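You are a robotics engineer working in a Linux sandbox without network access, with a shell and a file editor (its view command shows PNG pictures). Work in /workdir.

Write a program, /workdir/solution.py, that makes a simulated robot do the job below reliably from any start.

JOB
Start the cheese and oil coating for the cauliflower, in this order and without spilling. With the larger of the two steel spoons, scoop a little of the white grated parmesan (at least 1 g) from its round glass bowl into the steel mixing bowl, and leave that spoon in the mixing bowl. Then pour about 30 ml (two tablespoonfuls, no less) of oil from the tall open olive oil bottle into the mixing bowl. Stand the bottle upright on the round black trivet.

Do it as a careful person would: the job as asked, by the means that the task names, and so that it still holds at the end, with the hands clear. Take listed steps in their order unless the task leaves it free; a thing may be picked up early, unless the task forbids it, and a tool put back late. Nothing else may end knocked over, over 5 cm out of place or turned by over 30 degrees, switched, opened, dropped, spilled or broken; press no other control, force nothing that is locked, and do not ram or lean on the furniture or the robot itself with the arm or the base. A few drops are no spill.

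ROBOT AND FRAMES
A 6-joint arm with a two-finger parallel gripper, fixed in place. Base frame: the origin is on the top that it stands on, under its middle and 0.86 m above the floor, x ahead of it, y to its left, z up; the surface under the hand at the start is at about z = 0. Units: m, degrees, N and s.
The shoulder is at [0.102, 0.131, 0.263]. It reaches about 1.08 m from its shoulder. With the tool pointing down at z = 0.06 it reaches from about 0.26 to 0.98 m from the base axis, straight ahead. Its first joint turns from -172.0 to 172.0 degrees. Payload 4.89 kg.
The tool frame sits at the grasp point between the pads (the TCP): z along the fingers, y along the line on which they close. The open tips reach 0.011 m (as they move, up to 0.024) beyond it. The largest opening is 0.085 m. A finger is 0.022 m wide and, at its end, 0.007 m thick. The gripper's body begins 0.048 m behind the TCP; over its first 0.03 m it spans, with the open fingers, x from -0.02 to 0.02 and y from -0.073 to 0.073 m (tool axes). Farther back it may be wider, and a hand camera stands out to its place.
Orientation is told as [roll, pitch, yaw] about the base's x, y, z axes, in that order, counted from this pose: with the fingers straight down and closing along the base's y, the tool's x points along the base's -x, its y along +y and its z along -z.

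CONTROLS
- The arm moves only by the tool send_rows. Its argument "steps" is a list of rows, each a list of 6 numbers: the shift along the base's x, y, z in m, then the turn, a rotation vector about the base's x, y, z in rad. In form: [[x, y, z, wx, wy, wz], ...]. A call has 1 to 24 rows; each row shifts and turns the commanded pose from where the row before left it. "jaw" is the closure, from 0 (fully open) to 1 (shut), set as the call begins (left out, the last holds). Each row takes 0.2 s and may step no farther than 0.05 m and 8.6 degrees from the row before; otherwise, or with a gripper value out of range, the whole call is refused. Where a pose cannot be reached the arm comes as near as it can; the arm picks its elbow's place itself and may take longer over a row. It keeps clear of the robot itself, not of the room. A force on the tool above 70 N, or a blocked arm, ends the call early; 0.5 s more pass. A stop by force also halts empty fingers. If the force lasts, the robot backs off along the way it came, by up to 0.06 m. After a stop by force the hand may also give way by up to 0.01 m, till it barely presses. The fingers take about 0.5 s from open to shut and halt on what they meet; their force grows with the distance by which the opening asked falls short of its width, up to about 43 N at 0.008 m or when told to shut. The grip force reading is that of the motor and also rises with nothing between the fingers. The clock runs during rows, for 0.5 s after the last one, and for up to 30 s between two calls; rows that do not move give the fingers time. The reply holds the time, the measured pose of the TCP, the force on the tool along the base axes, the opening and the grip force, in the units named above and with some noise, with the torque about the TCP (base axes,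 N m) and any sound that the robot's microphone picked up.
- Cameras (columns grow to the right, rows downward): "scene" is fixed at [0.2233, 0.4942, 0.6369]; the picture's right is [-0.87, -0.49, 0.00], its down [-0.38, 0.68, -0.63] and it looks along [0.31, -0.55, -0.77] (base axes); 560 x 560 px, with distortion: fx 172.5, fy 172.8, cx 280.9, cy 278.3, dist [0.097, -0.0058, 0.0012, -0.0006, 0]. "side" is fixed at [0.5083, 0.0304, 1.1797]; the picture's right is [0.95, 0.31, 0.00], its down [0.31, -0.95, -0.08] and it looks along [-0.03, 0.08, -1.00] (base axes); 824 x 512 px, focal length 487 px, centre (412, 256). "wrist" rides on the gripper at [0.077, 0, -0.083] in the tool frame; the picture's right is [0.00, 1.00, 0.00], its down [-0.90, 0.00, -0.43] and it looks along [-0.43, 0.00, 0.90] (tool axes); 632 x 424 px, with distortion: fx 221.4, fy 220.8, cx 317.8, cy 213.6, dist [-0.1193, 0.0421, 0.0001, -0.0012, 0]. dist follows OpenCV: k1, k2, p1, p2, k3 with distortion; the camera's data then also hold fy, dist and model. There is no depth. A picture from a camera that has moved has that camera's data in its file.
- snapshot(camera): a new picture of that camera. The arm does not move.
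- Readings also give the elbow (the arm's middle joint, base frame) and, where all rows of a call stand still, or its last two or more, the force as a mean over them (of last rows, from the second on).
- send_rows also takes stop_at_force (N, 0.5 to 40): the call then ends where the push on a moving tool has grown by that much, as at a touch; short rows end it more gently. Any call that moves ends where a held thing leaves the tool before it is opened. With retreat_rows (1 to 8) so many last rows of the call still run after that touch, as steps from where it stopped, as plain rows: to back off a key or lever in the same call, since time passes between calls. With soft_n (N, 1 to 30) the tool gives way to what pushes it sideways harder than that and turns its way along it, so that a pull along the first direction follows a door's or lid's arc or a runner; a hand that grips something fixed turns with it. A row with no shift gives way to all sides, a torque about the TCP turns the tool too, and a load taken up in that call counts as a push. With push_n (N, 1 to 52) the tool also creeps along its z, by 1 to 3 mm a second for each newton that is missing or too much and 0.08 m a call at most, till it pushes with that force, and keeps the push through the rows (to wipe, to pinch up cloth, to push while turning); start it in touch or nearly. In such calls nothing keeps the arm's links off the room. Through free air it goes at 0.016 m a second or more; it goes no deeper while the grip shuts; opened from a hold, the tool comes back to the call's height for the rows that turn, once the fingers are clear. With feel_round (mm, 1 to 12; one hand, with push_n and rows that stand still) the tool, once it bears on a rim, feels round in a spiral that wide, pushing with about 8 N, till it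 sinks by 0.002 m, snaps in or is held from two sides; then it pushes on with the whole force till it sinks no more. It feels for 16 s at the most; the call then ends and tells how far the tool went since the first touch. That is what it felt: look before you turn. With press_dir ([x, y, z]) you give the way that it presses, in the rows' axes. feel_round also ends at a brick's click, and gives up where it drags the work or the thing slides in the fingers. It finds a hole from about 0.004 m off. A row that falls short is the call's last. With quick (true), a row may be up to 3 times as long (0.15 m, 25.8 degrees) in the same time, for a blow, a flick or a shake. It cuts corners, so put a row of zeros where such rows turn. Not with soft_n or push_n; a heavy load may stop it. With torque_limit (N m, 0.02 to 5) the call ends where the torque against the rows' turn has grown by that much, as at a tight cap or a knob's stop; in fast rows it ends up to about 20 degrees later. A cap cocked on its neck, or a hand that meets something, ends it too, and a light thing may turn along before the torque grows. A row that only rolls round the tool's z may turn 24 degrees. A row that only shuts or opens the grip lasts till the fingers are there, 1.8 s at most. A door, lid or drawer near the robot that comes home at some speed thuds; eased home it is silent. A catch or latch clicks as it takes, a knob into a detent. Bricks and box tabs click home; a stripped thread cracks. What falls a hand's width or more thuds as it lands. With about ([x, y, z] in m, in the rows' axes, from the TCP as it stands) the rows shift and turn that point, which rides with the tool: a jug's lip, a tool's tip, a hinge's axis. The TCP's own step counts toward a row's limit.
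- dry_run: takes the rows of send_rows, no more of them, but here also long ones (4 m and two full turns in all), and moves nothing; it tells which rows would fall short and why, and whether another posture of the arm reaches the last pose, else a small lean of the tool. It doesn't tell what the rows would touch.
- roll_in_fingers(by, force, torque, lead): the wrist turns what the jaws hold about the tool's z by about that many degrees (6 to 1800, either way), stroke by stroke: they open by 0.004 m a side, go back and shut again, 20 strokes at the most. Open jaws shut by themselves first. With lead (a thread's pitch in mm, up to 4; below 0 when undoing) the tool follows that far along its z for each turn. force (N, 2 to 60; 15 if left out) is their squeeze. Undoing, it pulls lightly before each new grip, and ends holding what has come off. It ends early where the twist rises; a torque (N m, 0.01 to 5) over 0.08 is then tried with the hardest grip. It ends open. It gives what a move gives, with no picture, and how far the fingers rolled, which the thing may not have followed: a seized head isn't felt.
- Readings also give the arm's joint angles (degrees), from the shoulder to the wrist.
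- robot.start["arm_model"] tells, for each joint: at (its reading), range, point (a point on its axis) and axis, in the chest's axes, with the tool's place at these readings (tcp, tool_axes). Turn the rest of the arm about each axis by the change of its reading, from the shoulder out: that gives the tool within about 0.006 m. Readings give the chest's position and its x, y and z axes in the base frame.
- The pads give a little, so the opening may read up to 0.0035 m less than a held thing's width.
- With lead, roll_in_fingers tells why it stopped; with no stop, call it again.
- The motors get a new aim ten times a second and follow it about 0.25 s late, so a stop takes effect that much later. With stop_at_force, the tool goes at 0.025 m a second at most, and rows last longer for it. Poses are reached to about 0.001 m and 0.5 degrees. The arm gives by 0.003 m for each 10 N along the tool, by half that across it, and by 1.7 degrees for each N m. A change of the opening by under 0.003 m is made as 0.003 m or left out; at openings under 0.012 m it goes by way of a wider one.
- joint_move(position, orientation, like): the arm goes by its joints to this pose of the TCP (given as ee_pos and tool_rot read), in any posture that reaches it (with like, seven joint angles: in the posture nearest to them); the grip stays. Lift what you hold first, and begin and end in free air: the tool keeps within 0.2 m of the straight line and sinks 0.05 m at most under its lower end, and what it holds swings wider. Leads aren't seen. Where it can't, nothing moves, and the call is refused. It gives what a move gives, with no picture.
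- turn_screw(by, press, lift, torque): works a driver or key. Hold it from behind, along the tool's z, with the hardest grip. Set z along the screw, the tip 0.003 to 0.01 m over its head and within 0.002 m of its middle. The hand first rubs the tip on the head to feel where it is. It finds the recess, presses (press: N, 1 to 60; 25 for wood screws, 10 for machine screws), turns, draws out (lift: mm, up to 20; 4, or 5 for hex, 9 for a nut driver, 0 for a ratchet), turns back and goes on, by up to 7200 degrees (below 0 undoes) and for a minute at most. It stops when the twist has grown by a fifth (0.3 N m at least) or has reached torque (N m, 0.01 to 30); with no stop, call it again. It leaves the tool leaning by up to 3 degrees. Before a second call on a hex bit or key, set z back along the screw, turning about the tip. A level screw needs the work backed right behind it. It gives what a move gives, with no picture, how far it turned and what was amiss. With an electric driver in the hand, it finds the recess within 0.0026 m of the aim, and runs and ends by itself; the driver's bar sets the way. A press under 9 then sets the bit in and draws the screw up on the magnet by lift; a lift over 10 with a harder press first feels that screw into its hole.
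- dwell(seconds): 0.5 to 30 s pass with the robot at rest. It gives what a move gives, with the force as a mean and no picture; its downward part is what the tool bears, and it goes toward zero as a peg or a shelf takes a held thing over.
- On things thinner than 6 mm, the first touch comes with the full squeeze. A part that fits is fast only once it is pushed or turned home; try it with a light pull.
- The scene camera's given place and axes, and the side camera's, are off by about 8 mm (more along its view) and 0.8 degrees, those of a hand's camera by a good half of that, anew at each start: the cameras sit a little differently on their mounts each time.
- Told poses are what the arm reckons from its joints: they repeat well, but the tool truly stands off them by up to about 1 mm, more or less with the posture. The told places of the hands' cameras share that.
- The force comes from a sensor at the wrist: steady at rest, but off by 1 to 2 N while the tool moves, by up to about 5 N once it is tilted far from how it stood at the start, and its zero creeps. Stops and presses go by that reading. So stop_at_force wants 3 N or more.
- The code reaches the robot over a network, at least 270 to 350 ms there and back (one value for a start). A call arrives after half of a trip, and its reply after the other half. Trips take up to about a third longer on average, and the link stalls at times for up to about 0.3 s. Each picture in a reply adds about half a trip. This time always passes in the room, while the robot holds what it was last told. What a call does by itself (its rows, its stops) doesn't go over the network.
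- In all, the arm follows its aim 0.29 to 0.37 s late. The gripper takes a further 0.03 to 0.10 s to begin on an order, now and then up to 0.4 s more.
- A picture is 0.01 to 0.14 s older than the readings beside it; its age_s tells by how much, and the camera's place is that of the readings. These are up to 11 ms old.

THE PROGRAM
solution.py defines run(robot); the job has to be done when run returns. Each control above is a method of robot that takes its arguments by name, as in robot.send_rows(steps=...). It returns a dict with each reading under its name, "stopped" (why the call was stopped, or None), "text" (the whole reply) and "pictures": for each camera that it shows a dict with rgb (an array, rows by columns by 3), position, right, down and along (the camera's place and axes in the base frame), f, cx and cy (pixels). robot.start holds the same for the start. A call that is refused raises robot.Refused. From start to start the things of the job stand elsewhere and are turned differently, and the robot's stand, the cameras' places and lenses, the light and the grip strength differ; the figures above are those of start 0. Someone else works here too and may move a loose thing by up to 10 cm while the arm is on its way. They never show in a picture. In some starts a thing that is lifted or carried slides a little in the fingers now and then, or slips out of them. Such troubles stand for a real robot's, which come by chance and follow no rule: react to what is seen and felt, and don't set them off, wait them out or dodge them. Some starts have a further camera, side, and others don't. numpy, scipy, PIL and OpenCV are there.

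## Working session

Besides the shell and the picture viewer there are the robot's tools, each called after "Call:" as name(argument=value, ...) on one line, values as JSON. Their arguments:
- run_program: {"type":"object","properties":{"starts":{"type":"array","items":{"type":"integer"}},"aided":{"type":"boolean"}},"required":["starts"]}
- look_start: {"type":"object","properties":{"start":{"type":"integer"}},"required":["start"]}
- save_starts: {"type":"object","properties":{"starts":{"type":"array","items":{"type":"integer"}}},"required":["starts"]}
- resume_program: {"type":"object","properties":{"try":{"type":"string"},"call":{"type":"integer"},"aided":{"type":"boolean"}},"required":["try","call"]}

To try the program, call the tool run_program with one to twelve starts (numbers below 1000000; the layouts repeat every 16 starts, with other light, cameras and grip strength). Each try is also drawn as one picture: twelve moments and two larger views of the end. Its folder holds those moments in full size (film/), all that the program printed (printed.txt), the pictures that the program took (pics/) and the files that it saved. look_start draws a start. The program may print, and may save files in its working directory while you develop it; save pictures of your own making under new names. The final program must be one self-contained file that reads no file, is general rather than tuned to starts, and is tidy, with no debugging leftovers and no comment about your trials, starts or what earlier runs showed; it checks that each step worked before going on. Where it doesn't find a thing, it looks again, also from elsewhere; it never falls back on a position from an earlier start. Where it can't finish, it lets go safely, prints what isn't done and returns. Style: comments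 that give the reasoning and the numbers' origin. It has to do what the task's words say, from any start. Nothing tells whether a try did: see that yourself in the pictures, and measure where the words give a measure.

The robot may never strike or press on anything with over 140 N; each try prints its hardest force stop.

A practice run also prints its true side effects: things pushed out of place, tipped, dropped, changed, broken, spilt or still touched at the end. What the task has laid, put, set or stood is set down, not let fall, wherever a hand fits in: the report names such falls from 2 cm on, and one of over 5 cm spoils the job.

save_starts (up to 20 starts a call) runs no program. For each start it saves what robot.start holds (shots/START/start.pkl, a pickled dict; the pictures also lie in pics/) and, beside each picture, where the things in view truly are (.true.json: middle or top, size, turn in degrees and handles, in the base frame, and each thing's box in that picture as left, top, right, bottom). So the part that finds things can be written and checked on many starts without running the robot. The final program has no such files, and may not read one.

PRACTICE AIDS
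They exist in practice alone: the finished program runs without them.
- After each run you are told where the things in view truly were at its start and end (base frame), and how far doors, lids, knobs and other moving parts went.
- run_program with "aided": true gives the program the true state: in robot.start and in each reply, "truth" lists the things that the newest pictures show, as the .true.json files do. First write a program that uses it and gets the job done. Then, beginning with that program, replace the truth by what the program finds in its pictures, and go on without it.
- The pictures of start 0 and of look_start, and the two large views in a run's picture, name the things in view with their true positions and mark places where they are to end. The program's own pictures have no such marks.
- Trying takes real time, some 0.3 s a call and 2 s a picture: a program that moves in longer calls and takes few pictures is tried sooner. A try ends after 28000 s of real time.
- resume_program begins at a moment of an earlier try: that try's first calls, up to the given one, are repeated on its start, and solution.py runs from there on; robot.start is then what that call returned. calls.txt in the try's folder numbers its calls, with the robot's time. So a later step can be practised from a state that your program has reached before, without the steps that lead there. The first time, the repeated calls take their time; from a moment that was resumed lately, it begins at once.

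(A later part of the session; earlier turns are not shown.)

```bash
cd /workdir/dev; sed -n 331,640p p2_vis.py
```

```text
    """Edges as complex numbers with twice their angle, so that dark-to-light equals light-to-dark."""
    down, right = np.gradient(blur(read(view.grey, pixels), 0.8))
    slope = right + 1j * down
    return slope ** 2 / (np.abs(slope) ** 2 + FAINT ** 2)


def whiteness(view, pixels):
    """1 for white food, 0 for what is less than half as bright in its weakest colour."""
    white = max(np.percentile(view.rgb.min(2), 99.5), 170)
    return np.clip((read(view.rgb, pixels).min(-1) / white - 0.5) / 0.3, 0, 1)


def stands_out(view, pixels, step):
    """1 where the picture differs from the median colour round it: on small things, not along big edges."""
    colour = (45 * np.log(read(view.rgb, pixels) + 10)).astype(np.uint8)
    usual = cv2.medianBlur(colour, 2 * round(0.035 / step) + 1)
    return np.tanh(np.abs(colour - usual.astype(np.float32)).max(-1) / 45 / 0.2)


def gather(image, points, step, weights=1.0):
    """Weighted mean of a level grid's image over these points, with their origin at each cell."""
    cells = np.round(points[:, 1::-1] / step).astype(int)
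    half = np.abs(cells).max()
    kernel = np.zeros((2 * half + 1,) * 2, np.float32)
    np.add.at(kernel, tuple(cells.T + half), weights / len(cells))
    return cv2.filter2D(image.astype(np.float32), -1, kernel, borderType=cv2.BORDER_CONSTANT)


def band(inner, outer):
    points = level_grid(np.zeros(3), outer, 0.001).reshape(-1, 3)
    radii = np.linalg.norm(points, axis=1)
    return points[(radii >= inner) & (radii <= outer)]


def outline_map(edges, outline, step):
    """How well the edge directions fit the outline with its origin at each cell."""
    along = outline[:, 1] - outline[:, 0]
    expected = -np.exp(2j * np.arctan2(along[:, 1], along[:, 0]))
    return sum(gather(part(edges), outline.mean(1), step, part(expected)) for part in (np.real, np.imag))


def peaks(scores, count, spacing):
    """Row and column of the highest cells that lie at least spacing cells apart."""
    scores = scores.astype(np.float32)
    for _ in range(count):
        column, row = cv2.minMaxLoc(scores)[3]
        yield row, column
        cv2.circle(scores, (column, row), int(spacing), -1e9, -1)


def search_grid(centre, half, height, margin):
    step = float(np.clip(half / 100, 0.0015, 0.0025))     # about a pixel, in close and in far views
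    return level_grid(flat(centre) + height * UP, half + margin, step), step


def standing(point, azimuth=0.0):
    return pose(flat(point), turn(UP, azimuth))


# ---------------------------------------------------------------- finding the things
# Each finder searches a square round a centre and returns the thing's pose and a score.

def fit_rim(views, name, near, enough=0.6):
    return fit(lambda poses: outline_score(views, placed(poses, RIMS[name]), enough), standing(near),
               [0.002, 0.002, 0, 0, 0, 0], rounds=6)


def find_bowl(views, centre, half):
    grid, step = search_grid(centre, half, BOWL_HEIGHT, BOWL_RADIUS)
    scores = outline_map(from_above(views, grid, edge_direction), RIMS['mixing bowl'], step)
    return best_of(fit_rim(views, 'mixing bowl', grid[cell]) for cell in peaks(scores, 3, 0.03 / step))


def find_trivet(views, centre, half):
    """A ring whose inside is filled with parallel ribs."""
    grid, step = search_grid(centre, half, TRIVET_HEIGHT - 0.002, TRIVET_RADIUS)
    edges = from_above(views, grid, edge_direction)
    ribs = np.hypot(*(gather(part(edges), band(0, 0.07), step) for part in (np.real, np.imag)))
    cell = next(peaks(outline_map(edges, RIMS['trivet'], step) + np.minimum(ribs, 0.4), 1, 1))
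    T, score = fit_rim(views, 'trivet', grid[cell])
    return T, score * min(1, ribs[cell] / 0.2)


def find_parmesan(views, centre, half):
    """A round white heap inside a glass rim. Salt, butter and timer are smaller or lack the rim."""
    grid, step = search_grid(centre, half, HEAP_HEIGHT, GLASS_RADIUS)
    white = from_above(views, grid, whiteness)
    heap = gather(white, band(0.6 * HEAP_RADIUS, 0.9 * HEAP_RADIUS), step) - gather(white, band(0.044, 0.055), step)
    fits = [(fit_rim(views, 'parmesan', grid[cell]), heap[cell]) for cell in peaks(heap, 4, 0.04 / step)]
    return best_of((T, score * share) for (T, score), share in fits)


def find_cauliflower(views, centre, half):
    grid, step = search_grid(centre, half, 0.6 * CAULIFLOWER_HEIGHT, CAULIFLOWER_RADIUS)
    white = from_above(views, grid, whiteness)
    scores = gather(white, band(0, 0.065), step) - gather(white, band(0.085, 0.11), step)
    cell = next(peaks(scores, 1, 1))
    return standing(grid[cell]), scores[cell]


def spoon_score(views, poses):
    """The worse of handle and bowl counts most, for many things have a long edge or a round one."""
    handle, bowl, around = (outline_score(views, placed(poses, part)) for part in (SPOON_HANDLE, SPOON_BOWL, ROUND_SPOON))
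    return (handle + bowl + np.minimum(handle, bowl)) / 3 - np.maximum(around, 0)


def lying_spoons(views, centre, half):
    """Where the large spoon may lie flat: poses and scores, best first."""
    grid, step = search_grid(centre, half, 0.009, SPOON_TIP[0])
    marks = from_above(views, grid, lambda view, pixels: stands_out(view, pixels, step))
    points = band(0, 0.12)
    outside = np.hypot(np.maximum(np.abs(points[:, 1]) - np.interp(points[:, 0], *SPOON_EDGE.T[:2]), 0),
                       np.maximum(np.abs(points[:, 0]) - SPOON_TIP[0], 0))
    parts = [points[(outside == 0) & part] for part in (points[:, 0] < 0.03, points[:, 1] > 0.008, points[:, 1] < -0.008)]
    parts.append(points[(outside > 0.007) & (outside < 0.02)])
    best, azimuths = np.full(marks.shape, -1.0), np.zeros(marks.shape)
    for azimuth in range(0, 360, 4):
        handle, left, right, around = (gather(marks, part @ turn(UP, azimuth).T, step) for part in parts)
        scores = np.sqrt(np.abs(handle * np.minimum(left, right))) - 1.5 * around
        azimuths[scores > best] = azimuth
        best = np.maximum(best, scores)
    best[np.linalg.norm(grid, axis=2) > 1.05] = -1        # fingers that point down reach no farther
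    hits = []
    for cell in peaks(best, 5, 0.03 / step):
        T, score = fit_spoon(views, standing(grid[cell], azimuths[cell]), [0.003, 0.003, 0, 2, 0, 0], rounds=7)
        hits.append((T, score + best[cell]))
    return ranked(hits)


def fit_spoon(views, start, slack, pivot=(0, 0, 0), rounds=9):
    return fit(lambda poses: spoon_score(views, poses), start, slack, pivot, rounds)


def leaning_spoon(views, name, bowl):
    """The spoon as it leans in a bowl, by its handle alone: cheese and reflections hide the rest."""
    def score(poses):
        return outline_score(views, placed(poses, SPOON_HANDLE)) - np.maximum(
            outline_score(views, placed(poses, ROUND_SPOON[ROUND_SPOON[:, 0, 0] < -0.02])), 0)

    poses = all_moves(*bowl[:2], azimuth=np.arange(0, 360, 1.5))[:, None] @ all_moves(y=np.arange(-0.024, 0.025, 0.002))
    return fit_best(score, poses.reshape(-1, 4, 4) @ spoon_at(np.zeros(3), 0, *LEANING[name]),
                    [0.006, 0.001, 0.002, 1, 3, 0], on_spoon(-0.02), rounds=7)


def spoon_in_space(views, guess, first_view):
    """The spoon's whole pose from two views, for one that has fallen may lie tilted on other things.

    The view that gave the guess left the height open, so poses along its line of sight are tried.
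    """
    ray = first_view.camera[:3, 3] - guess[:3, 3]
    tilts = all_moves(pitch=np.arange(-24, 25, 4))
    poses = np.concatenate([shifted(guess, rise * ray / ray[2]) @ tilts for rise in np.arange(-0.012, 0.05, 0.002)])
    free, score = fit_best(lambda poses: spoon_score(views, poses), poses, [0.003, 0.002, 0.002, 1.5, 2, 8])
    lying = fit_spoon(views, standing(guess[:3, 3], azimuth_of(guess[:3, 0])), [0.003, 0.003, 0, 2, 0, 0])
    return best_of([lying, (free, 0.85 * score)])         # three more freedoms always fit a little better


def strayed(poses, last, pads):
    """How far the point between the pads has slid along the thing's x axis since the last pose (m)."""
    return np.abs(np.einsum('ni,ni->n', poses[:, :3, 0], apply(last, pads) - poses[:, :3, 3]) - pads[0])


def held_spoon(view, taken, last, pads):
    """The spoon's pose in the pads, which let it slide and pitch from how it was taken.

    Its mirror images and the rims under it offer false edges, so a pose near the last one is preferred.
    """
    def score(poses):
        angle = np.degrees(np.arccos(np.clip(poses[:, :3, 0] @ last[:3, 0], -1, 1)))
        return outline_score([view], placed(poses, SPOON_FRONT)) - 5 * strayed(poses, last, pads) - 0.002 * angle

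    pitches = all_moves(y=np.arange(-0.002, 0.0021, 0.001), pitch=np.arange(-10, 60, 1.5), pivot=pads)
    poses = taken @ pitches[:, None] @ all_moves(x=np.arange(-0.014, 0.015, 0.002))
    return fit_best(score, poses.reshape(-1, 4, 4), [0.001, 0.0005, 0, 0.3, 0.8, 0], pads, rounds=6)


def heap_on(view, spoon):
    """How much of the spoon's length (m) is heaped from side to side; its highlights are narrower."""
    places = np.arange(0.04, 0.094, 0.001)
    halves = np.minimum(0.75 * np.interp(places, *SPOON_EDGE.T[:2]), 0.013)
    points = np.array([on_spoon(along) + 0.003 * UP + np.linspace(-half, half, 15)[:, None] * Y
                       for along, half in zip(places, halves)])
    return 0.001 * np.sum(whiteness(view, view.pixels(apply(spoon, points))).mean(1) > 0.7)


def dark_column(view, feet):
    """How much darker the picture is along upright lines over these feet than to both sides of them."""
    aside = np.cross(feet - view.camera[:3, 3], UP)
    aside *= 0.055 / (np.linalg.norm(aside, axis=-1, keepdims=True) + 1e-6)
    darkness = cv2.erode(blur(np.log(view.rgb[..., [0, 2]].mean(2) + 10), 1), np.ones((3, 3)))    # wipes out the print
    total = seen = 0
    for height in np.linspace(0.02, 0.12, 6):
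        pixels = [view.pixels(feet + height * UP + side * aside) for side in (-1, 0, 1)]
        left, middle, right = (read(darkness, place) for place in pixels)
        free = np.min([read(view.free, place) for place in pixels], 0)
        total, seen = total + free * np.clip(np.minimum(left, right) - middle, -0.2, 0.6), seen + free
    return total / 6, seen / 6


def bottle_score(views, poses):
    return outline_score(views, lambda view: bottle_outline(view, poses))


def fit_bottle(views, start, slack):
    return fit(lambda poses: bottle_score(views, poses), start, slack)


def find_bottle(views, centre, half):
    """The standing bottle: a dark column of oil in all views, and the contours of its glass."""
    step = 0.008
    grid = level_grid(flat(centre), half, step)
    dark, seen = np.sum([dark_column(view, grid) for view in views], 0)
    scores = blur(dark / (seen + 0.5), 1)
    fits = [(fit_bottle(views, standing(grid[cell], azimuth), [0.006, 0.006, 0, 10, 0, 0]), scores[cell])
            for cell in peaks(scores, 3, 0.06 / step) for azimuth in (0, 30, 60)]
    return best_of((T, score + darker) for (T, score), darker in fits)


def held_bottle(view, last, pads):
    """The bottle's pose in the pads, between which it can slide down and pitch.

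    Coming nearer looks much like pitching, but nothing pushes it that way: a pose without it is preferred.
    """
    def score(poses):
        return bottle_score([view], poses) - 10 * strayed(poses, last, pads)

    slack = [0.001, 0.001, 0.002, 1, 1, 0]
    poses = last @ all_moves(pitch=np.arange(-8, 9), pivot=pads)[:, None] @ all_moves(z=np.arange(-0.1, 0.01, 0.001))
    return best_of([fit(score, last, slack, pads), fit_best(score, poses.reshape(-1, 4, 4), slack, pads)])


def contour_prints(view, poses):
    """For each pose, the run of brightness across each stroke of the bottle's contours, at even contrast."""
    ends = view.pixels(bottle_outline(view, poses))
    middle, across = ends.mean(-2, keepdims=True), np.diff(ends, axis=-2)[..., ::-1] * [-1, 1]
    across /= np.linalg.norm(across, axis=-1, keepdims=True) + 1e-6
    runs = read(blur(view.grey, 0.8), np.float32(middle + np.arange(-5, 6)[:, None] * across))
    runs -= runs.mean(-1, keepdims=True)
    return read(view.free, middle) * runs / np.sqrt((runs ** 2).sum(-1, keepdims=True) + 0.02)


def track_bottle(view, last, pads, prints):
    """The held bottle's pose by the prints of an earlier picture, and their likeness (1 at best).

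    Glass has several edges side by side, among which a fresh fit wanders by a millimetre, or 3 ml.
    """
    def score(poses):
        return (contour_prints(view, poses) * prints).sum((1, 2)) / (prints ** 2).sum()

    return fit_best(score, last @ all_moves(z=np.arange(-0.04, 0.01, 0.001)), [0.0005, 0, 0.0007, 0.5, 0.7, 0], pads)


# Each finder with the score that it must reach: about two thirds of what the true thing gets.
FINDERS = {'mixing bowl': (find_bowl, 0.38), 'parmesan': (find_parmesan, 0.2), 'trivet': (find_trivet, 0.3),
           'bottle': (find_bottle, 0.62)}
# Likewise for a spoon that lies, leans or is held, a near bottle, a rim under the hand and the oil's line.
LIES, LEANS, HELD, STANDS, RIM_SHOWS, OIL_SHOWS = 0.27, 0.34, 0.24, 0.27, 0.25, 0.42


# ---------------------------------------------------------------- the oil

def oil_surface(view, bottle):
    """How high the oil stands over the foot's middle in the tilted bottle, and how clearly that shows.

    At 70 degrees or more it draws a line on the near wall above the labels, dark below and light above.
    """
    up, heights = bottle[2, :3], np.arange(LABEL_TOP + 0.004, 0.2, 0.001)
    surfaces = heights.mean() * up[2] + np.arange(-0.024, 0.012, 0.00002)
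    across = (surfaces[:, None] - up[2] * heights) / up[1]
    near = -bottle_hollow(heights, across)
    wall = np.stack(np.broadcast_arrays(near, across - near * up[0] / up[1], heights), -1)
    # The smoothing is about a pixel wide; the gain makes a step to twice the brightness count nearly 1.
    rise = gaussian_filter1d(read(view.grey, view.pixels(apply(bottle, wall))), 12, axis=0, order=1)
    scores = (np.tanh(60 * rise) * (near < -0.015)).mean(1)
    return surfaces[np.argmax(scores)], scores.max()


class Oil:
    """What the bottle holds and how it runs out, reckoned from its inner shape in small cells."""

    # The head is the ml that stand over the level at which the flow begins. Over a round lip the
    # stream grows with its square; RATE (1 / ml s) is the weir formula's for this mouth and surface.
    CELL, RATE, HEAD = 0.0005, 0.0019, 75.0

    def __init__(self):
        self.heights, self.across = np.meshgrid(np.arange(0.008, BOTTLE_HEIGHT, self.CELL), np.arange(-0.03, 0.03, self.CELL))
        self.cells = 2e6 * bottle_hollow(self.heights, self.across) * self.CELL ** 2
        self.poured = 0.0
        self.clinging = 45.0                  # ml that surface tension holds over the lip: a film of 3.5 mm

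    def volume(self, up, surface):
        """The ml under a surface; up is given in the bottle's axes."""
        return np.sum(self.cells * np.clip((surface - self.heights * up[2] - self.across * up[1]) / self.CELL + 0.5, 0, 1))

    def tilt_for(self, volume, head):
        tilts = np.arange(70, 100)
        kept = np.array([self.volume((0, -sin(tilt), cos(tilt)), BOTTLE_HEIGHT * cos(tilt) - MOUTH_RADIUS * sin(tilt))
                         for tilt in tilts])
        return np.interp(head + self.clinging - volume, -kept, tilts)

    def seconds_for(self, portion):
        return portion / (self.RATE * self.HEAD * (self.HEAD - portion))

    def portion_in(self, seconds):
        return self.HEAD - 1 / (1 / self.HEAD + self.RATE * seconds)

    def mend(self, measured, expected):
        """Put a measured portion in place of the expected one, and mend most of the error in the head."""
        self.poured += measured - expected
        self.clinging += 0.7 * self.HEAD * (1 - np.sqrt(max(measured, 0) / expected))
```

```bash
cd /workdir/dev; sed -n 1,380p p3_job.py
```

```text
# ---------------------------------------------------------------- moving and looking among the things

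SEARCH = 0.13                                 # a thing may have been moved by 0.1 m since it was last seen
WORKSPACE = np.array([0.62, 0.0, 0.0]), 0.85  # middle and half side of a square over what the arm reaches
SIZES = {'mixing bowl': (BOWL_RADIUS, BOWL_HEIGHT), 'parmesan': (GLASS_RADIUS, GLASS_HEIGHT),
         'trivet': (TRIVET_RADIUS, TRIVET_HEIGHT), 'cauliflower': (CAULIFLOWER_RADIUS, CAULIFLOWER_HEIGHT),
         'bottle': (0.04, BOTTLE_HEIGHT), 'spoon': (SPOON_TIP[0], SPOON_TIP[2])}
ROBOT_FOOT = [(0.02, 0.0, 0.19, 0.11), (0.06, 0.0, 0.075, 0.33)]    # its plate and its column
ROOMY = 0.08                                  # a gap beyond this is worth no detour
# The wall and tall things stand 0.3 m or more behind the things of the job, and 0.65 m or more from
# the base. So the arm stays within a fence: 0.22 m round those things, and 0.6 m round the base.
FENCE_SIDES, FENCE_MARGIN, FENCE_RADIUS = heading(np.arange(0, 360, 15)), 0.22, 0.6
DOWNWARD = [fingers_down(azimuth, lean) for azimuth in range(0, 360, 20) for lean in (-15, 0, 15)]
ATTEMPTS = 8
inverse = np.linalg.inv


def spoon_posts(spoon):
    return [(x, y, radius, z + radius) for x, y, z, radius in carried(spoon, WRAPS['spoon'])]


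class Worker:
    """The arm with its camera, what it holds, where each thing was last seen, and what is left to do."""

    def __init__(self, robot):
        self.robot, self.arm = robot, Arm(robot)
        self.mount, self.places, self.overview = np.eye(4), {}, []
        self.fence = np.full(len(FENCE_SIDES), np.inf)
        self.load, self.homes = None, {}                  # the held thing, and where each thing was first taken
        self.grip = self.first_grip = np.eye(4)           # the tool's pose in its frame, now and when it was taken
        self.todo = ['cheese into the bowl', 'spoon left in the bowl', 'oil into the bowl', 'bottle on the trivet']
        self.look()

    def place(self, name):
        return flat(self.places[name][:3, 3])

    def held(self):
        return self.arm.tool @ inverse(self.grip)

    def done(self, step):
        self.todo = [other for other in self.todo if other != step]

    def blocking(self):
        return hand_parts(self.arm.gap) + [apply(inverse(self.grip), part) for part in HIDES.get(self.load, [])]

    def look(self):
        self.picture = self.robot.snapshot(camera='wrist')['pictures']['wrist']
        self.view = View(self.picture, self.mount, self.arm.tool, self.blocking())
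        return self.view

    def view_of_load(self, **options):
        """The last picture again, without the mask over the held thing."""
        return View(self.picture, self.mount, self.view.tool, hand_parts(self.arm.gap), **options)

    def posts(self, without):
        """Upright cylinders round the robot's foot, the spoon and all that stands taller than the clutter."""
        posts = list(ROBOT_FOOT)
        for name in set(self.places) - {self.load, *without}:
            if name == 'spoon':
                posts += spoon_posts(self.places[name])
            elif SIZES[name][1] > CLUTTER:
                posts.append((*self.place(name)[:2], *SIZES[name]))
        return posts

    def swept(self, path):
        """Balls that wrap arm, hand and load along a path; None if the joints cannot follow it."""
        balls = [hand_balls(self.arm.gap)] + ([carried(inverse(self.grip), WRAPS[self.load])] if self.load else [])
        angles = [joints_for(T, self.arm.posture) for T in path]
        if any(q is None for q in angles) or np.abs(np.diff(angles, axis=0)).max(initial=0) > 90:
            return None
        return np.vstack([np.vstack([links(q)[1], carried(T, np.vstack(balls))]) for T, q in zip(path, angles)])

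    def room(self, path, without=(), floor=CLUTTER):
        """The least gap that is kept along a path; -1 if it is out of reach."""
        balls = self.swept(path)
        if balls is None:
            return -1.0
        return min(clearance(balls, self.posts(without), floor), np.min(self.fence - balls[:, :3] @ FENCE_SIDES.T - balls[:, 3:]))

    def route(self, goal, onward=()):
        """The lowest way to the goal that is as roomy as its ends, else the roomiest; None if all are tight.

        Evenly turning joints need not keep a load level, so ways that tip it by 10 degrees more are out.
        The arm must also be able to go on from there through the onward poses.
        """
        start, routes = self.arm.aim, []
        wanted = min(self.room([start]), self.room([goal]), ROOMY) - 0.005
        for height, inward in ((0, 0), (0.2, 0), (0.28, 0), (0.36, 0), (0.44, 0), (0.3, 0.12), (0.44, 0.12)):
            if height == 0 or inward or height > min(start[2, 3], goal[2, 3]):
                up, over = (shifted(T, max(height - T[2, 3], 0) * UP - inward * flat(T[:3, 3])) for T in (start, goal))
                path = line(start, up)[1:] + swing(up, over, self.arm.posture)[1:] + line(over, goal)[1:]
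                tilts = [tilt_of(T @ inverse(self.grip)) for T in path]
                gap = -1 if self.load and max(tilts) > max(tilts[0], tilts[-1]) + 10 else self.room(path)
                if gap > max(min(wanted, 0), -1):
                    routes.append((path, min(gap, max(wanted, 0))))
        return next((path for path, _ in ranked(routes)[:3] if self.arm.reaches([*path, *onward])), None)

    def travel(self, goal):
        path = self.route(goal)
        if path is None:
            raise NoRoom('there is no clear way for the arm')
        self.arm.go(path, speed=0.15 if self.load else 0.22)

    def choose(self, options, path_of, cost=lambda option: 0, **rules):
        """The option whose path has most room, less its cost; 100 degrees of joint travel cost 0.01 m."""
        merits = []
        for option in options:
            path = path_of(option)
            gap = self.room(path, **rules)
            if gap > -0.01:                   # balls and cylinders are at least that much too big
                travel = np.abs(joints_for(path[0], self.arm.posture) - self.arm.joints).max()
                merits.append((option, min(gap, 0.035) - 1e-4 * travel - cost(option)))
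        for option, _ in ranked(merits):
            path = path_of(option)
            if self.route(path[0], path):
                return option
        raise NoRoom('no pose of the arm has room for the next move')

    def survey(self):
        """Sweep the camera over the table from well above the bottle, and find the big things roughly.

        The hand stays within the fence's radius. Its height and lean alternate, for the calibration.
        """
        self.arm.go([shifted(self.arm.aim, (0.45 - self.arm.aim[2, 3]) * UP)])
        for azimuths in (np.linspace(70, -70, 6), np.linspace(-84, 84, 7)):
            self.overview = [self.look()]
            for count, azimuth in enumerate(azimuths):
                radius, height, lean = (0.5, 0.43, 12) if count % 2 else (0.45, 0.48, 0)
                self.travel(pose(radius * heading(azimuth) + height * UP, fingers_down(azimuth, lean)))
                self.overview.append(self.look())
            calibrate(self.overview, self.mount)
            for name in [name for name in FINDERS if name not in self.places]:
                found, score = FINDERS[name][0](self.overview, *WORKSPACE)
                if score > FINDERS[name][1]:
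                    self.places[name] = found
            if len(self.places) == len(FINDERS):
                break
        else:
            raise Trouble('not found: ' + ', '.join(set(FINDERS) - set(self.places)))
        extents = np.array([self.place(name) for name in FINDERS]) @ FENCE_SIDES.T
        self.fence = np.maximum(extents.max(0) + FENCE_MARGIN, FENCE_RADIUS)
        self.mind_cauliflower(self.overview)

    def mind_cauliflower(self, views):
        """It is the one tall thing that lies near enough to the parmesan for the hand to meet it."""
        found, score = find_cauliflower(views, self.place('parmesan'), 0.3)
        if score > 0.6:
            self.places['cauliflower'] = found

    def look_at(self, centre, radius, attitudes, near, tried=(), heights=(0.2, 0.26, 0.32)):
        """Take a picture from a new pose in which a round patch shows past hand and load.

        Of such poses, sharp views count, and nearness to the pose that the work will start from.
        """
        patch = centre + np.vstack([size * heading(np.arange(0, 360, 24)) for size in (radius / 2, radius, radius + 0.04)])
        ticks = np.linspace(-0.3, 0.3, 11)
        eyes = box(ticks, ticks, heights)
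        stands = np.array([pose(centre + eye - axes @ CAMERA, axes) for axes in attitudes for eye in eyes])
        in_tool = np.einsum('nji,nmj->nmi', stands[:, :3, :3], patch - stands[:, None, :3, 3])
        free = self.view.free_of([apply(self.view.tool, part) for part in self.blocking()])
        shown = read(free, self.view.pixels(apply(self.view.tool, in_tool))).mean(1)
        sharpness = np.tile(eyes[:, 2] / (eyes * eyes).sum(1), len(attitudes))      # 5 at best
        aligned = np.einsum('nij,ij->n', stands[:, :3, :3], near[:3, :3])           # 3 when alike, -1 when opposed
        merit = shown + 0.04 * sharpness + 0.03 * aligned - 0.5 * np.linalg.norm(stands[:, :3, 3] - near[:3, 3], axis=1)
        for T in stands[np.argsort(-merit)[:len(stands) // 3]]:
            eye = apply(T, CAMERA)
            if all(np.linalg.norm(eye - view.told[:3, 3]) > 0.1 for view in tried) and self.room([T]) > 0.025:
                with suppress(NoRoom):
                    self.travel(T)
                    return self.look()
        raise NoRoom('there is no place to look from')

    def locate(self, name, near, attitudes=None):
        """Find a thing again close up, right before it is worked on. One that has moved gets a second look.

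        Unless attitudes are given, the hand only turns about the upright, which keeps its load level.
        """
        (finder, least), (radius, height), tried = FINDERS[name], SIZES[name], []
        attitudes = attitudes or [turn(UP, by) @ near[:3, :3] for by in range(-60, 61, 15)]
        for _ in range(5):
            view = self.look_at(self.place(name) + height * UP, radius + 0.03 * len(tried), attitudes, near, tried)
            found, score = finder([view], self.place(name), SEARCH + 0.04 * len(tried))
            if score < least:
                tried.append(view)
                continue
            moved = np.linalg.norm(flat(found[:3, 3]) - self.place(name))
            self.places[name] = found
            if moved < 0.03:
                return
        raise Trouble(f'the {name} was not found')

    def still_there(self, name):
        """Whether the last picture shows the thing's rim, or an arc of it, where it was. It refines the place."""
        found, score = fit_rim([self.view], name, self.place(name), enough=0.15)
        if score > RIM_SHOWS:
            self.places[name] = found
        return score > RIM_SHOWS

    def take(self, name, grip, least, most):
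        """Shut the fingers and check by their opening that the thing is between them."""
        self.arm.grip(0)
        if not least < self.arm.gap < most:
            raise Mishap(f'the fingers shut to {1000 * self.arm.gap:.0f} mm, which is not the {name}')
        self.load, self.grip, self.first_grip, self.arm.holding = name, grip, grip, True
        self.homes.setdefault(name, self.held())

    def let_go(self, opening):
        self.places[self.load], self.load, self.arm.holding = self.held(), None, False
        self.arm.grip(opening)

    def still_holds(self):
        """After a mishap: give the fingers time to shut again, then tell by their opening."""
        self.arm.holding = False
        self.arm.rest(1.0)
        if self.load and self.arm.gap < EMPTY:
            self.places[self.load], self.load = standing(self.held()[:3, 3], azimuth_of(self.held()[:3, 0])), None
        self.arm.holding = bool(self.load)
        return self.arm.holding


# ---------------------------------------------------------------- the cheese

# The spoon balances about 0.01 m ahead of its middle. The pads take the handle just behind the
# middle, where it is 8 mm wide and arches 10 mm over the table, their tips 1.5 mm over the table.
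PADS, SPOON_OPENING = on_spoon(-0.012), 0.032
SPOON_GRIP = pose(flat(PADS) + 0.0023 * UP - TIP_REACH * fingers_down(180, -4)[:, 2], fingers_down(180, -4))
# The tip's paths: m ahead of the bowl's middle, m over the table, and the spoon's pitch in degrees.
# Scooping enters steeply to clear the rim, sweeps just over the glass floor and levels up the far wall.
DIVE = [(0.02, 0.1, 0), (0.0, 0.08, 30), (-0.015, 0.06, 55), (-0.015, 0.035, 55)]
SCOOP = [DIVE[-1], (-0.008, 0.011, 52), (0.006, 0.008, 42), (0.02, 0.01, 32), (0.031, 0.021, 24), (0.036, 0.036, 17),
         (0.036, 0.052, 8), (0.03, 0.066, 0), DIVE[0]]
# Grated cheese clings to a steep spoon, so it is tipped to 80 degrees with the tip under the rim.
# Drawing the tip back keeps the camera, which then hangs low, off the far rim.
DUMP = [(0.025, 0.125, 0), (0.02, 0.1, 0), (0.015, 0.07, 25), (-0.012, 0.06, 60), (-0.033, 0.064, 80)]
# It is let go with its tip on the floor and its handle as near the rim as the fingers allow.
LEAVE = [DUMP[-1], (0.0, 0.03, 55), (0.008, 0.009, 50)]
SPOONFUL = 0.014


def spoon_path(worker, bowl, azimuth, keys):
    keys = np.array(keys)
    marks = np.linspace(0, len(keys) - 1, 3 * len(keys) - 2)
    rows = np.column_stack([np.interp(marks, np.arange(len(keys)), column) for column in keys.T])
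    return [spoon_at(worker.place(bowl), azimuth, *row) @ worker.grip for row in rows]


def over_spoon(spoon):
    """The tool's pose 0.1 m over its grip on a spoon that lies level at that pose's place."""
    return shifted(standing(spoon[:3, 3], azimuth_of(spoon[:3, 0])) @ SPOON_GRIP, 0.1 * UP)


def search_spoon(worker, around):
    """Find the large spoon round a place or further out. Returns the bowl that it leans in, or None.

    It is too thin to be told from other utensils in the survey's far views.
    """
    for spot in [around, around, *(around + 0.25 * heading(np.arange(0, 360, 60)))]:
        worker.places.pop('spoon', None)
        try:
            view = worker.look_at(spot, 0.18, DOWNWARD, pose(spot + 0.25 * UP, worker.arm.aim[:3, :3]), heights=(0.32, 0.38))
            guesses = [(None, *hit) for hit in lying_spoons([view], spot, 0.25)[:2] if hit[1] > 0.4]
            for bowl in LEANING:
                if np.linalg.norm(worker.place(bowl) - spot) < 0.2:
                    guess, score = leaning_spoon([view], bowl, worker.place(bowl))
                    if score > 0.7 * LEANS:
                        guesses.append((bowl, guess, 2 * score))
            for bowl, guess, _ in ranked(guesses):
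                views = []
                for side in (1, -1):          # from both sides of the handle, which gives its height
                    near = shifted(over_spoon(guess), side * 0.08 * flat(guess[:3, 1]))
                    views.append(worker.look_at(guess[:3, 3], SPOON_TIP[0], DOWNWARD, near, views))
                spoon, score = leaning_spoon(views, bowl, worker.place(bowl)) if bowl else spoon_in_space(views, guess, view)
                if score > (LEANS if bowl else LIES):
                    worker.places['spoon'] = spoon
                    return bowl
        except NoRoom:
            continue
    raise Trouble('the large spoon was not found')


def gauge_spoon(worker):
    """Measure in the last picture how the spoon sits in the pads, and return the length of the heap on it.

    To scoop, its tip must be known to a few millimetres, which it is only while it sits as it was taken.
    """
    view = worker.view_of_load(softness=1.2)  # so near, its edge is broad and mottled
    spoon, score = held_spoon(view, view.tool @ inverse(worker.first_grip), view.tool @ inverse(worker.grip), PADS)
    if score < HELD:
        raise Mishap('the spoon is not seen in the fingers')
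    worker.grip, heap = inverse(spoon) @ view.tool, heap_on(view, spoon)
    if 'cheese into the bowl' in worker.todo and heap < 0.7 * SPOONFUL and apart(worker.grip, worker.first_grip)[1] > 8:
        raise Mishap('the spoon has turned in the fingers')
    return heap


def pick_spoon(worker):
    arm, spoon = worker.arm, worker.places['spoon']
    roll = Rotation.from_matrix(spoon[:3, :3]).as_euler('ZYX', degrees=True)[2]
    grip = moves(np.array([[0, 0, 0, 0, 0, -roll]]), PADS)[0] @ SPOON_GRIP        # a roll stays in the pads

    def descent(twist):
        """The last joint has a gap in its range; the closing fingers undo a small twist."""
        grasp = all_moves(azimuth=twist, pivot=apply(spoon, PADS))[0] @ spoon @ grip
        return line(shifted(grasp, 0.085 * UP), grasp)

    twist = worker.choose((0, 6, -6, 12, -12, 18, -18), descent, lambda twist: abs(twist) / 100,
                          without=['spoon', 'mixing bowl'], floor=-1)
    worker.travel(descent(twist)[0])
    if spoon[2, 3] < 0.01:                    # in a bowl, too little of it shows for this check
        spoon, score = fit_spoon([worker.look()], spoon, [0.001, 0.001, 0, 0.7, 0, 0])
        if score < LIES:
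            raise Mishap('the spoon is no longer where it lay')
    path = descent(twist)
    if arm.follow(path[:-1], speed=0.1, stop_at_force=8 if spoon[2, 3] > 0.01 else None):
        arm.follow(path[-1:], speed=0.025, stop_at_force=8)
    worker.take('spoon', grip, EMPTY, 0.014)
    arm.go([shifted(arm.aim, 0.1 * UP)], speed=0.08)
    worker.look()
    gauge_spoon(worker)


def lay_spoon(worker):
    """Lay the spoon where it first lay. The pads swing down round its tip, which levels one that hangs."""
    down, reach = worker.homes['spoon'] @ SPOON_GRIP, SPOON_TIP[0] - PADS[0]
    path = [shifted(down, reach * ((1 - cos(angle)) * worker.homes['spoon'][:3, 0] + sin(angle) * UP) + 0.002 * UP)
            for angle in range(90, -1, -10)]
    worker.travel(shifted(path[0], 0.06 * UP))
    worker.arm.go(path[:1], speed=0.08)
    worker.arm.holding = False
    worker.arm.follow(path, stop_at_force=10)
    worker.grip = SPOON_GRIP
    worker.let_go(SPOON_OPENING)


def bring_over(worker, bowl, keys, cost):
    """Carry the spoon to the start of a path in a bowl. Returns the path's azimuth and the heap's length."""
    def plan():
        return worker.choose(range(0, 360, 10), lambda azimuth: spoon_path(worker, bowl, azimuth, keys), cost,
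                             without=[bowl], floor=-1)

    for _ in range(3):
        worker.locate(bowl, spoon_path(worker, bowl, plan(), keys)[0])
        gauge_spoon(worker)
        if bowl == 'parmesan':
            worker.mind_cauliflower([worker.view])
        azimuth = plan()
        worker.travel(spoon_path(worker, bowl, azimuth, keys)[0])
        worker.look()
        heap = gauge_spoon(worker)
        if worker.still_there(bowl):
            return azimuth, heap
    raise Trouble(f'the {bowl} does not show under the spoon')


def scoop(worker):
    """Scoop till there is a spoonful; each new stroke goes 1.5 mm deeper, and beside the old furrows."""
    furrows = []
    for deeper in (0, 0.0015, 0.003, 0.0045):
        azimuth, _ = bring_over(worker, 'parmesan', DIVE + SCOOP,
                                lambda azimuth: 0.02 * sum(abs(wrap(azimuth - old, 180)) < 45 for old in furrows))
        furrows.append(azimuth)
        worker.arm.go(spoon_path(worker, 'parmesan', azimuth, DIVE), speed=0.1)
        worker.arm.go([shifted(T, -deeper * UP) for T in spoon_path(worker, 'parmesan', azimuth, SCOOP)], speed=0.04, spin=13)
        worker.look()
        if gauge_spoon(worker) >= SPOONFUL:
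            return
    raise Trouble('too little cheese stays on the spoon')


def leave_in_bowl(worker):
    """Tip the cheese off the spoon, if that is still to do, and stand the spoon in the mixing bowl."""
    def in_the_way(azimuth):
        """The handle will stand out over the rim, so it should be 0.05 m clear of the work with the bottle."""
        spoon = spoon_at(worker.place('mixing bowl'), azimuth, *LEANING['mixing bowl'])
        return 0.5 * max(0.05 - clearance(later, spoon_posts(spoon), floor=-1), 0)

    arm, later = worker.arm, space_for_oil(worker)
    azimuth, heap = bring_over(worker, 'mixing bowl', DUMP + LEAVE, in_the_way)
```

```bash
cd /workdir/dev; sed -n 381,730p p3_job.py
```

```text
    if 'cheese into the bowl' in worker.todo and heap < 0.7 * SPOONFUL:
        raise Mishap('the cheese is no longer on the spoon')
    path = spoon_path(worker, 'mixing bowl', azimuth, DUMP)
    arm.go(path[:7], speed=0.08, spin=25)
    worker.done('cheese into the bowl')       # it is under the rim now, and stays there with the spoon
    arm.go(path[7:], speed=0.08, spin=25)
    for _ in range(3):
        worker.look()
        if gauge_spoon(worker) < 0.3 * SPOONFUL:
            break
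        arm.send([shifted(path[-1], by * UP) for by in (0.02, 0, 0.02, 0, 0.02, 0)])
    arm.go(spoon_path(worker, 'mixing bowl', azimuth, LEAVE), speed=0.04, spin=20)
    worker.let_go(SPOON_OPENING)
    arm.go([shifted(arm.aim, 0.02 * UP - 0.06 * arm.aim[:3, 2])], speed=0.08)
    worker.locate('mixing bowl', arm.aim, DOWNWARD)
    spoon, score = leaning_spoon([worker.view], 'mixing bowl', worker.place('mixing bowl'))
    if score < LEANS:
        raise Mishap('the spoon is not seen in the mixing bowl')
    worker.places['spoon'] = spoon


def add_cheese(worker):
    # Utensils are laid out where the work is, so the search begins amid bowl, trivet and bottle.
    arm, around = worker.arm, np.mean([worker.place(name) for name in ('mixing bowl', 'trivet', 'bottle')], 0)
    for _ in range(ATTEMPTS):
        try:
            if not worker.load:
                arm.grip(SPOON_OPENING)
                if search_spoon(worker, around) == 'mixing bowl' and 'cheese into the bowl' not in worker.todo:
                    break
                pick_spoon(worker)
            if 'cheese into the bowl' in worker.todo:
                scoop(worker)
            leave_in_bowl(worker)
            break
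        except Mishap as mishap:
            print('Trying again:', mishap)
            if worker.still_holds() and 'cheese into the bowl' in worker.todo:
                lay_spoon(worker)
            if not worker.load:
                arm.grip(SPOON_OPENING)
            around = worker.place('spoon')
            arm.go([shifted(arm.aim, max(0.16 - arm.aim[2, 3], 0.02) * UP)], speed=0.08)
    else:
        raise Trouble('the spoon keeps getting away')
    worker.done('spoon left in the bowl')


# ---------------------------------------------------------------- the oil

# The pads take the bottle at its middle of mass, so that it does not twist in them; they can bear
# it 20 mm off. With the fingers dipped, the wrist clears the mixing bowl.
GRIP_HEIGHT, SLIDE = 0.12, 0.02
FOOT_HEIGHT = 0.135                           # while pouring: the lower knuckle then clears the clutter
SAFE_TILT = 74                                # oil that reaches the shoulder begins to run at 80 degrees
SETTLE = 3.0                                  # s till the oil lies still
WANTED, LEAST = 34.5, 32.0                    # ml: 30, and a margin for the measure's error


def search_bottle(worker):
    """Views from the left, the right and the middle give the bottle's place and how it is turned."""
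    for attempt in range(3):
        views, radial = [], azimuth_of(worker.place('bottle') - SHOULDER)
        for aside in (40, -40, 0):
            for share, distance in product((1, 0.75, 0.5, 0.25), (0.43 + 0.05 * attempt, 0.5 + 0.05 * attempt)):
                axes = fingers_level(radial + share * aside, 50 - CAMERA_LEAN)
                sight = cos(50) * heading(radial + share * aside) - sin(50) * UP
                T = pose(worker.place('bottle') + 0.1 * UP - distance * sight - axes @ CAMERA, axes)
                if worker.room([T]) > 0.025 and worker.route(T):
                    worker.travel(T)
                    views.append(worker.look())
                    break
        bottle, score = find_bottle(views, worker.place('bottle'), SEARCH + 0.06 * attempt) if views else (None, 0)
        if score > FINDERS['bottle'][1]:
            on_trivet = np.linalg.norm(bottle[:3, 3] - worker.place('trivet')) < TRIVET_RADIUS
            worker.places['bottle'] = shifted(bottle, on_trivet * TRIVET_HEIGHT * UP)
            return
    raise Trouble('no upright bottle was found')


def measure_bottle(worker):
    """Measure how the bottle sits in the pads. Tells whether it shows there, and is fit to be carried on."""
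    worker.look()
    view = worker.view_of_load(softness=1.2)
    bottle, score = held_bottle(view, worker.held(), worker.grip[:3, 3])
    worker.grip = inverse(bottle) @ view.tool
    return score > STANDS and abs(worker.grip[2, 3] - GRIP_HEIGHT) < SLIDE


def check_bottle(worker):
    if not measure_bottle(worker):
        raise Mishap('the bottle has slid in the fingers')


def bottle_grip(short=0.0, dip=10):
    """The held bottle's x axis is taken along the fingers, as its four faces are alike in shape."""
    return pose(GRIP_HEIGHT * UP - short * X, fingers_level(0, dip))


def approach(worker, option):
    """The tool's way to the bottle, from 0.15 m off, and on up with it."""
    face, askew, short, dip = option
    grasp = worker.places['bottle'] @ pose(np.zeros(3), turn(UP, face + askew)) @ bottle_grip(short, dip)
    back = -flat(grasp[:3, 2])
    return [shifted(grasp, 0.11 * UP + 0.15 * back), *line(shifted(grasp, 0.03 * UP + 0.085 * back), grasp, 4),
            shifted(grasp, 0.02 * UP), shifted(grasp, 0.11 * UP + 0.03 * back)]


def plan_grip(worker):
    """Which face the hand comes to, how far askew, how far short of the axis it stops, and its dip.

    The last three help at the edge of the arm's reach; the closing pads then turn the bottle square.
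    """
    options = [(face, askew, short, dip) for face in (0, 90, 180, 270) for askew in range(-28, 29, 7)
               for short, dip in ((0, 10), (0.012, 10), (0.012, 0))]
    return worker.choose(options, lambda option: approach(worker, option),
                         lambda option: abs(option[1]) / 700 + option[2] - option[3] / 500, without=['bottle'])


def take_bottle(worker):
    arm, option = worker.arm, plan_grip(worker)
    for stage in (0, 1):                      # it may be moved meanwhile, so the hand looks twice as it nears
        worker.travel(approach(worker, option)[stage])
        bottle, score = fit_bottle([worker.look()], worker.places['bottle'], [0.002, 0.002, 0, 1, 0, 0])
        if score < STANDS:
            raise Mishap('the bottle is no longer where it stood')
        worker.places['bottle'] = bottle
    _, *path, raised, lifted = approach(worker, option)
    arm.go(path, speed=0.06)
    worker.take('bottle', bottle_grip(*option[2:]), 0.055, 0.066)
    arm.go([raised], speed=0.03)
    check_bottle(worker)
    arm.go([lifted], speed=0.08)
    check_bottle(worker)


def holding_bottle(worker, foot, azimuth, roll=0.0):
    """The tool's pose with the bottle's foot there, the fingers along the azimuth, rolled about them."""
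    return pose(foot, turn(UP, azimuth) @ turn(X, roll)) @ worker.grip


def tilting(worker, way, tilts):
    """Tool poses that roll the bottle about its foot's height, the mouth staying over the bowl.

    The stream carries on a little, so the mouth stays 10 mm short of the middle.
    """
    azimuth, side, higher = way
    return [holding_bottle(worker, worker.place('mixing bowl') + (FOOT_HEIGHT + higher) * UP
                           + (BOTTLE_HEIGHT + 0.01) * sin(tilt) * heading(azimuth + 90 * side), azimuth, side * tilt)
            for tilt in tilts]


def plan_pour(worker):
    """The way to tilt: the fingers' azimuth, the side, and how much higher it must be to clear the spoon."""
    radial = azimuth_of(worker.place('mixing bowl') - SHOULDER)
    ways = [(radial + by, side, higher) for by in range(-80, 81, 8) for side in (-1, 1) for higher in (0, 0.04)]
    return worker.choose(ways, lambda way: tilting(worker, way, range(0, 91, 10)),
                         lambda way: 1.5e-4 * abs(way[0] - radial) + 0.7 * way[2], floor=0)


def space_for_oil(worker):
    """Balls round all that taking the bottle and pouring will sweep, planned ahead on a copy of the worker."""
    ahead = copy(worker)
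    ahead.arm, ahead.load = copy(worker.arm), None
    ahead.arm.posture, ahead.arm.gap = FLIPPED, FULL_OPENING
    ahead.route = lambda goal, onward: True   # the way there depends on where the arm will then be
    ahead.places = {name: T for name, T in worker.places.items() if name != 'spoon'}
    balls = [np.zeros((1, 4))]
    with suppress(NoRoom):                    # closer looks may still show a way
        balls.append(ahead.swept(approach(ahead, plan_grip(ahead))))
    ahead.load, ahead.grip = 'bottle', bottle_grip()
    with suppress(NoRoom):
        balls.append(ahead.swept(tilting(ahead, plan_pour(ahead), range(0, 91, 10))))
    return np.vstack(balls)


def come_to_pour(worker):
    """Carry the bottle over the mixing bowl, and return the way to tilt it."""
    before = worker.place('mixing bowl')
    worker.locate('mixing bowl', tilting(worker, plan_pour(worker), [0])[0])
    if np.linalg.norm(worker.place('mixing bowl') - before) > 0.015:      # then the spoon has moved with it
        worker.places['spoon'] = leaning_spoon([worker.view], 'mixing bowl', worker.place('mixing bowl'))[0]
    way = plan_pour(worker)
    worker.travel(tilting(worker, way, [0])[0])
    return way


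def gauge_oil(worker, oil, prints=None):
    """The ml in the tilted bottle. Given the prints of an earlier gauging, its error is the same as then."""
    worker.arm.rest(SETTLE)
    if prints is None:
        check_bottle(worker)
    else:
        worker.look()
    view = worker.view_of_load()
    if prints is not None:
        worker.grip = inverse(track_bottle(view, worker.held(), worker.grip[:3, 3], prints)[0]) @ view.tool
    surface, score = oil_surface(view, worker.held())
    if score < OIL_SHOWS:
        raise Mishap("the oil's surface does not show")
    return oil.volume(worker.held()[2, :3], surface)


def pour_portions(worker, way, oil):
    """Pour in portions and gauge after each, always in one pose, 5 degrees short of where the flow begins."""
    arm = worker.arm
    arm.go(tilting(worker, way, np.linspace(0, SAFE_TILT, 10)), speed=0.15, spin=25)
    start = oil.tilt_for(gauge_oil(worker, oil), 0) - 5
    arm.go(tilting(worker, way, np.linspace(SAFE_TILT, start, 3)), spin=6)
    ready, volume = arm.aim, gauge_oil(worker, oil)
    prints = contour_prints(worker.view_of_load(), worker.held()[None])
    for _ in range(ATTEMPTS):
        if oil.poured >= LEAST or not worker.still_there('mixing bowl'):
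            return
        # One call times the flow exactly. Tilting in and out adds 0.5 s to its rows of standing still.
        still = int(np.clip(round((oil.seconds_for(min(WANTED - oil.poured, 20)) - 0.5) / 0.2), 0, 14))
        ramp = [blend(ready, tilting(worker, way, [oil.tilt_for(volume, oil.HEAD)])[0], share) for share in (0.15, 0.4, 0.7, 0.9, 1)]
        expected = oil.portion_in(0.2 * still + 0.5)
        oil.poured += expected                # this stands if the gauging comes to nothing
        if not arm.send(ramp + ramp[-1:] * still + ramp[-2::-1] + [ready]):
            raise Trouble('the arm did not follow the pour')
        before, volume = volume, gauge_oil(worker, oil, prints)
        oil.mend(before - volume, expected)
        if abs(worker.grip[2, 3] - GRIP_HEIGHT) > SLIDE and oil.poured < LEAST:
            raise Mishap('the bottle has slid in the fingers')


def pour(worker, oil):
    arm = worker.arm
    for _ in range(3):
        way = come_to_pour(worker)
        try:
            pour_portions(worker, way, oil)
        finally:                              # whatever happened, the bottle comes upright
            arm.holding = False
            arm.go(tilting(worker, way, np.linspace(tilt_of(worker.held()), 0, 10)), speed=0.15, spin=25)
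            arm.holding = True
        if oil.poured >= LEAST:
            return
    raise Trouble(f'only {oil.poured:.0f} ml of oil ran out')


def set_down(worker, down):
    """Lower the held thing to that tool pose till it bears, then open. Tells whether anything bore it."""
    arm = worker.arm
    if apart(arm.aim, down)[0] > 0.06:
        worker.travel(shifted(down, 0.08 * UP))
    arm.go([shifted(down, 0.012 * UP)], speed=0.08)
    if arm.follow([shifted(down, -0.008 * UP)], speed=0.012, stop_at_force=5):
        return False
    worker.let_go(FULL_OPENING)
    return True


def back_off(worker):
    """Draw the open fingers away from the bottle."""
    arm = worker.arm
    arm.grip(FULL_OPENING)
    arm.go([shifted(arm.aim, 0.03 * UP - 0.085 * flat(arm.aim[:3, 2]))], speed=0.06)


def set_on_trivet(worker):
    def descent(azimuth):
        down = holding_bottle(worker, worker.place('trivet') + TRIVET_HEIGHT * UP, azimuth)
        return line(shifted(down, 0.08 * UP), down) + [shifted(down, 0.03 * UP - 0.085 * heading(azimuth))]

    def plan():
        radial = azimuth_of(worker.place('trivet') - SHOULDER)
        return descent(worker.choose(radial + np.arange(-50, 51, 10), descent, lambda azimuth: 1e-4 * abs(azimuth - radial),
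                                     floor=-1))

    for _ in range(3):
        worker.locate('trivet', plan()[0])
        check_bottle(worker)
        if set_down(worker, plan()[-2]):
            break
        worker.arm.go([shifted(worker.arm.aim, 0.09 * UP)], speed=0.08)
    else:
        raise Trouble('the bottle does not meet the trivet')
    back_off(worker)
    stands = fit_bottle([worker.look()], worker.places['bottle'], [0.002, 0.002, 0.002, 1, 0, 0])[1] > STANDS
    aim = worker.arm.aim
    worker.locate('trivet', aim, [fingers_level(azimuth_of(aim[:3, 2]), dip) for dip in (10, 25, 40)])
    if not stands or np.linalg.norm(worker.place('bottle') - worker.place('trivet')) > TRIVET_RADIUS - 0.045:
        raise Mishap('the bottle does not stand wholly on the trivet')


def add_oil(worker):
    arm, oil = worker.arm, Oil()
    arm.grip(FULL_OPENING)
    radial = azimuth_of(worker.place('bottle') - SHOULDER)
    worker.travel(pose(0.55 * heading(radial) + 0.45 * UP, fingers_down(radial)))
    arm.change_posture(pose(0.62 * heading(radial) + 0.47 * UP, fingers_level(radial, 20)), FLIPPED)
    for _ in range(ATTEMPTS):
        try:
            if worker.load:                   # it has slid: stand it where it stood, to take it anew
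                measure_bottle(worker)
                set_down(worker, worker.homes['bottle'] @ worker.grip)
                back_off(worker)
            search_bottle(worker)
            take_bottle(worker)
            if oil.poured < LEAST:
                pour(worker, oil)
            worker.done('oil into the bowl')
            set_on_trivet(worker)
            return worker.done('bottle on the trivet')
        except Mishap as mishap:
            print('Trying again:', mishap)
            if not worker.still_holds():
                back_off(worker)
    raise Trouble('the bottle keeps getting away')


def give_up(worker):
    """Put what is held back where it was taken from, or else straight down, and lift the hand clear."""
    arm = worker.arm
    if not worker.still_holds():
        return
    with suppress(Trouble):
        if worker.load == 'spoon':
            lay_spoon(worker)
        else:
            set_down(worker, worker.homes['bottle'] @ worker.grip)
    if worker.load:
        arm.holding = False
        arm.follow([shifted(arm.aim, -arm.aim[2, 3] * UP)], speed=0.025, stop_at_force=4)
        worker.let_go(min(arm.gap + 0.024, FULL_OPENING))
    arm.go([shifted(arm.aim, 0.02 * UP - 0.085 * arm.aim[:3, 2])], speed=0.06)


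def run(robot):
    worker = Worker(robot)
    try:
        worker.survey()
        add_cheese(worker)
        add_oil(worker)
    except (Trouble, robot.Refused) as trouble:
        print(f"Stopped: {trouble}. Not done: {', '.join(worker.todo)}.")
        try:
            give_up(worker)
        except (Trouble, robot.Refused) as trouble:
            print(f'The hand could not be cleared: {trouble}.')
```

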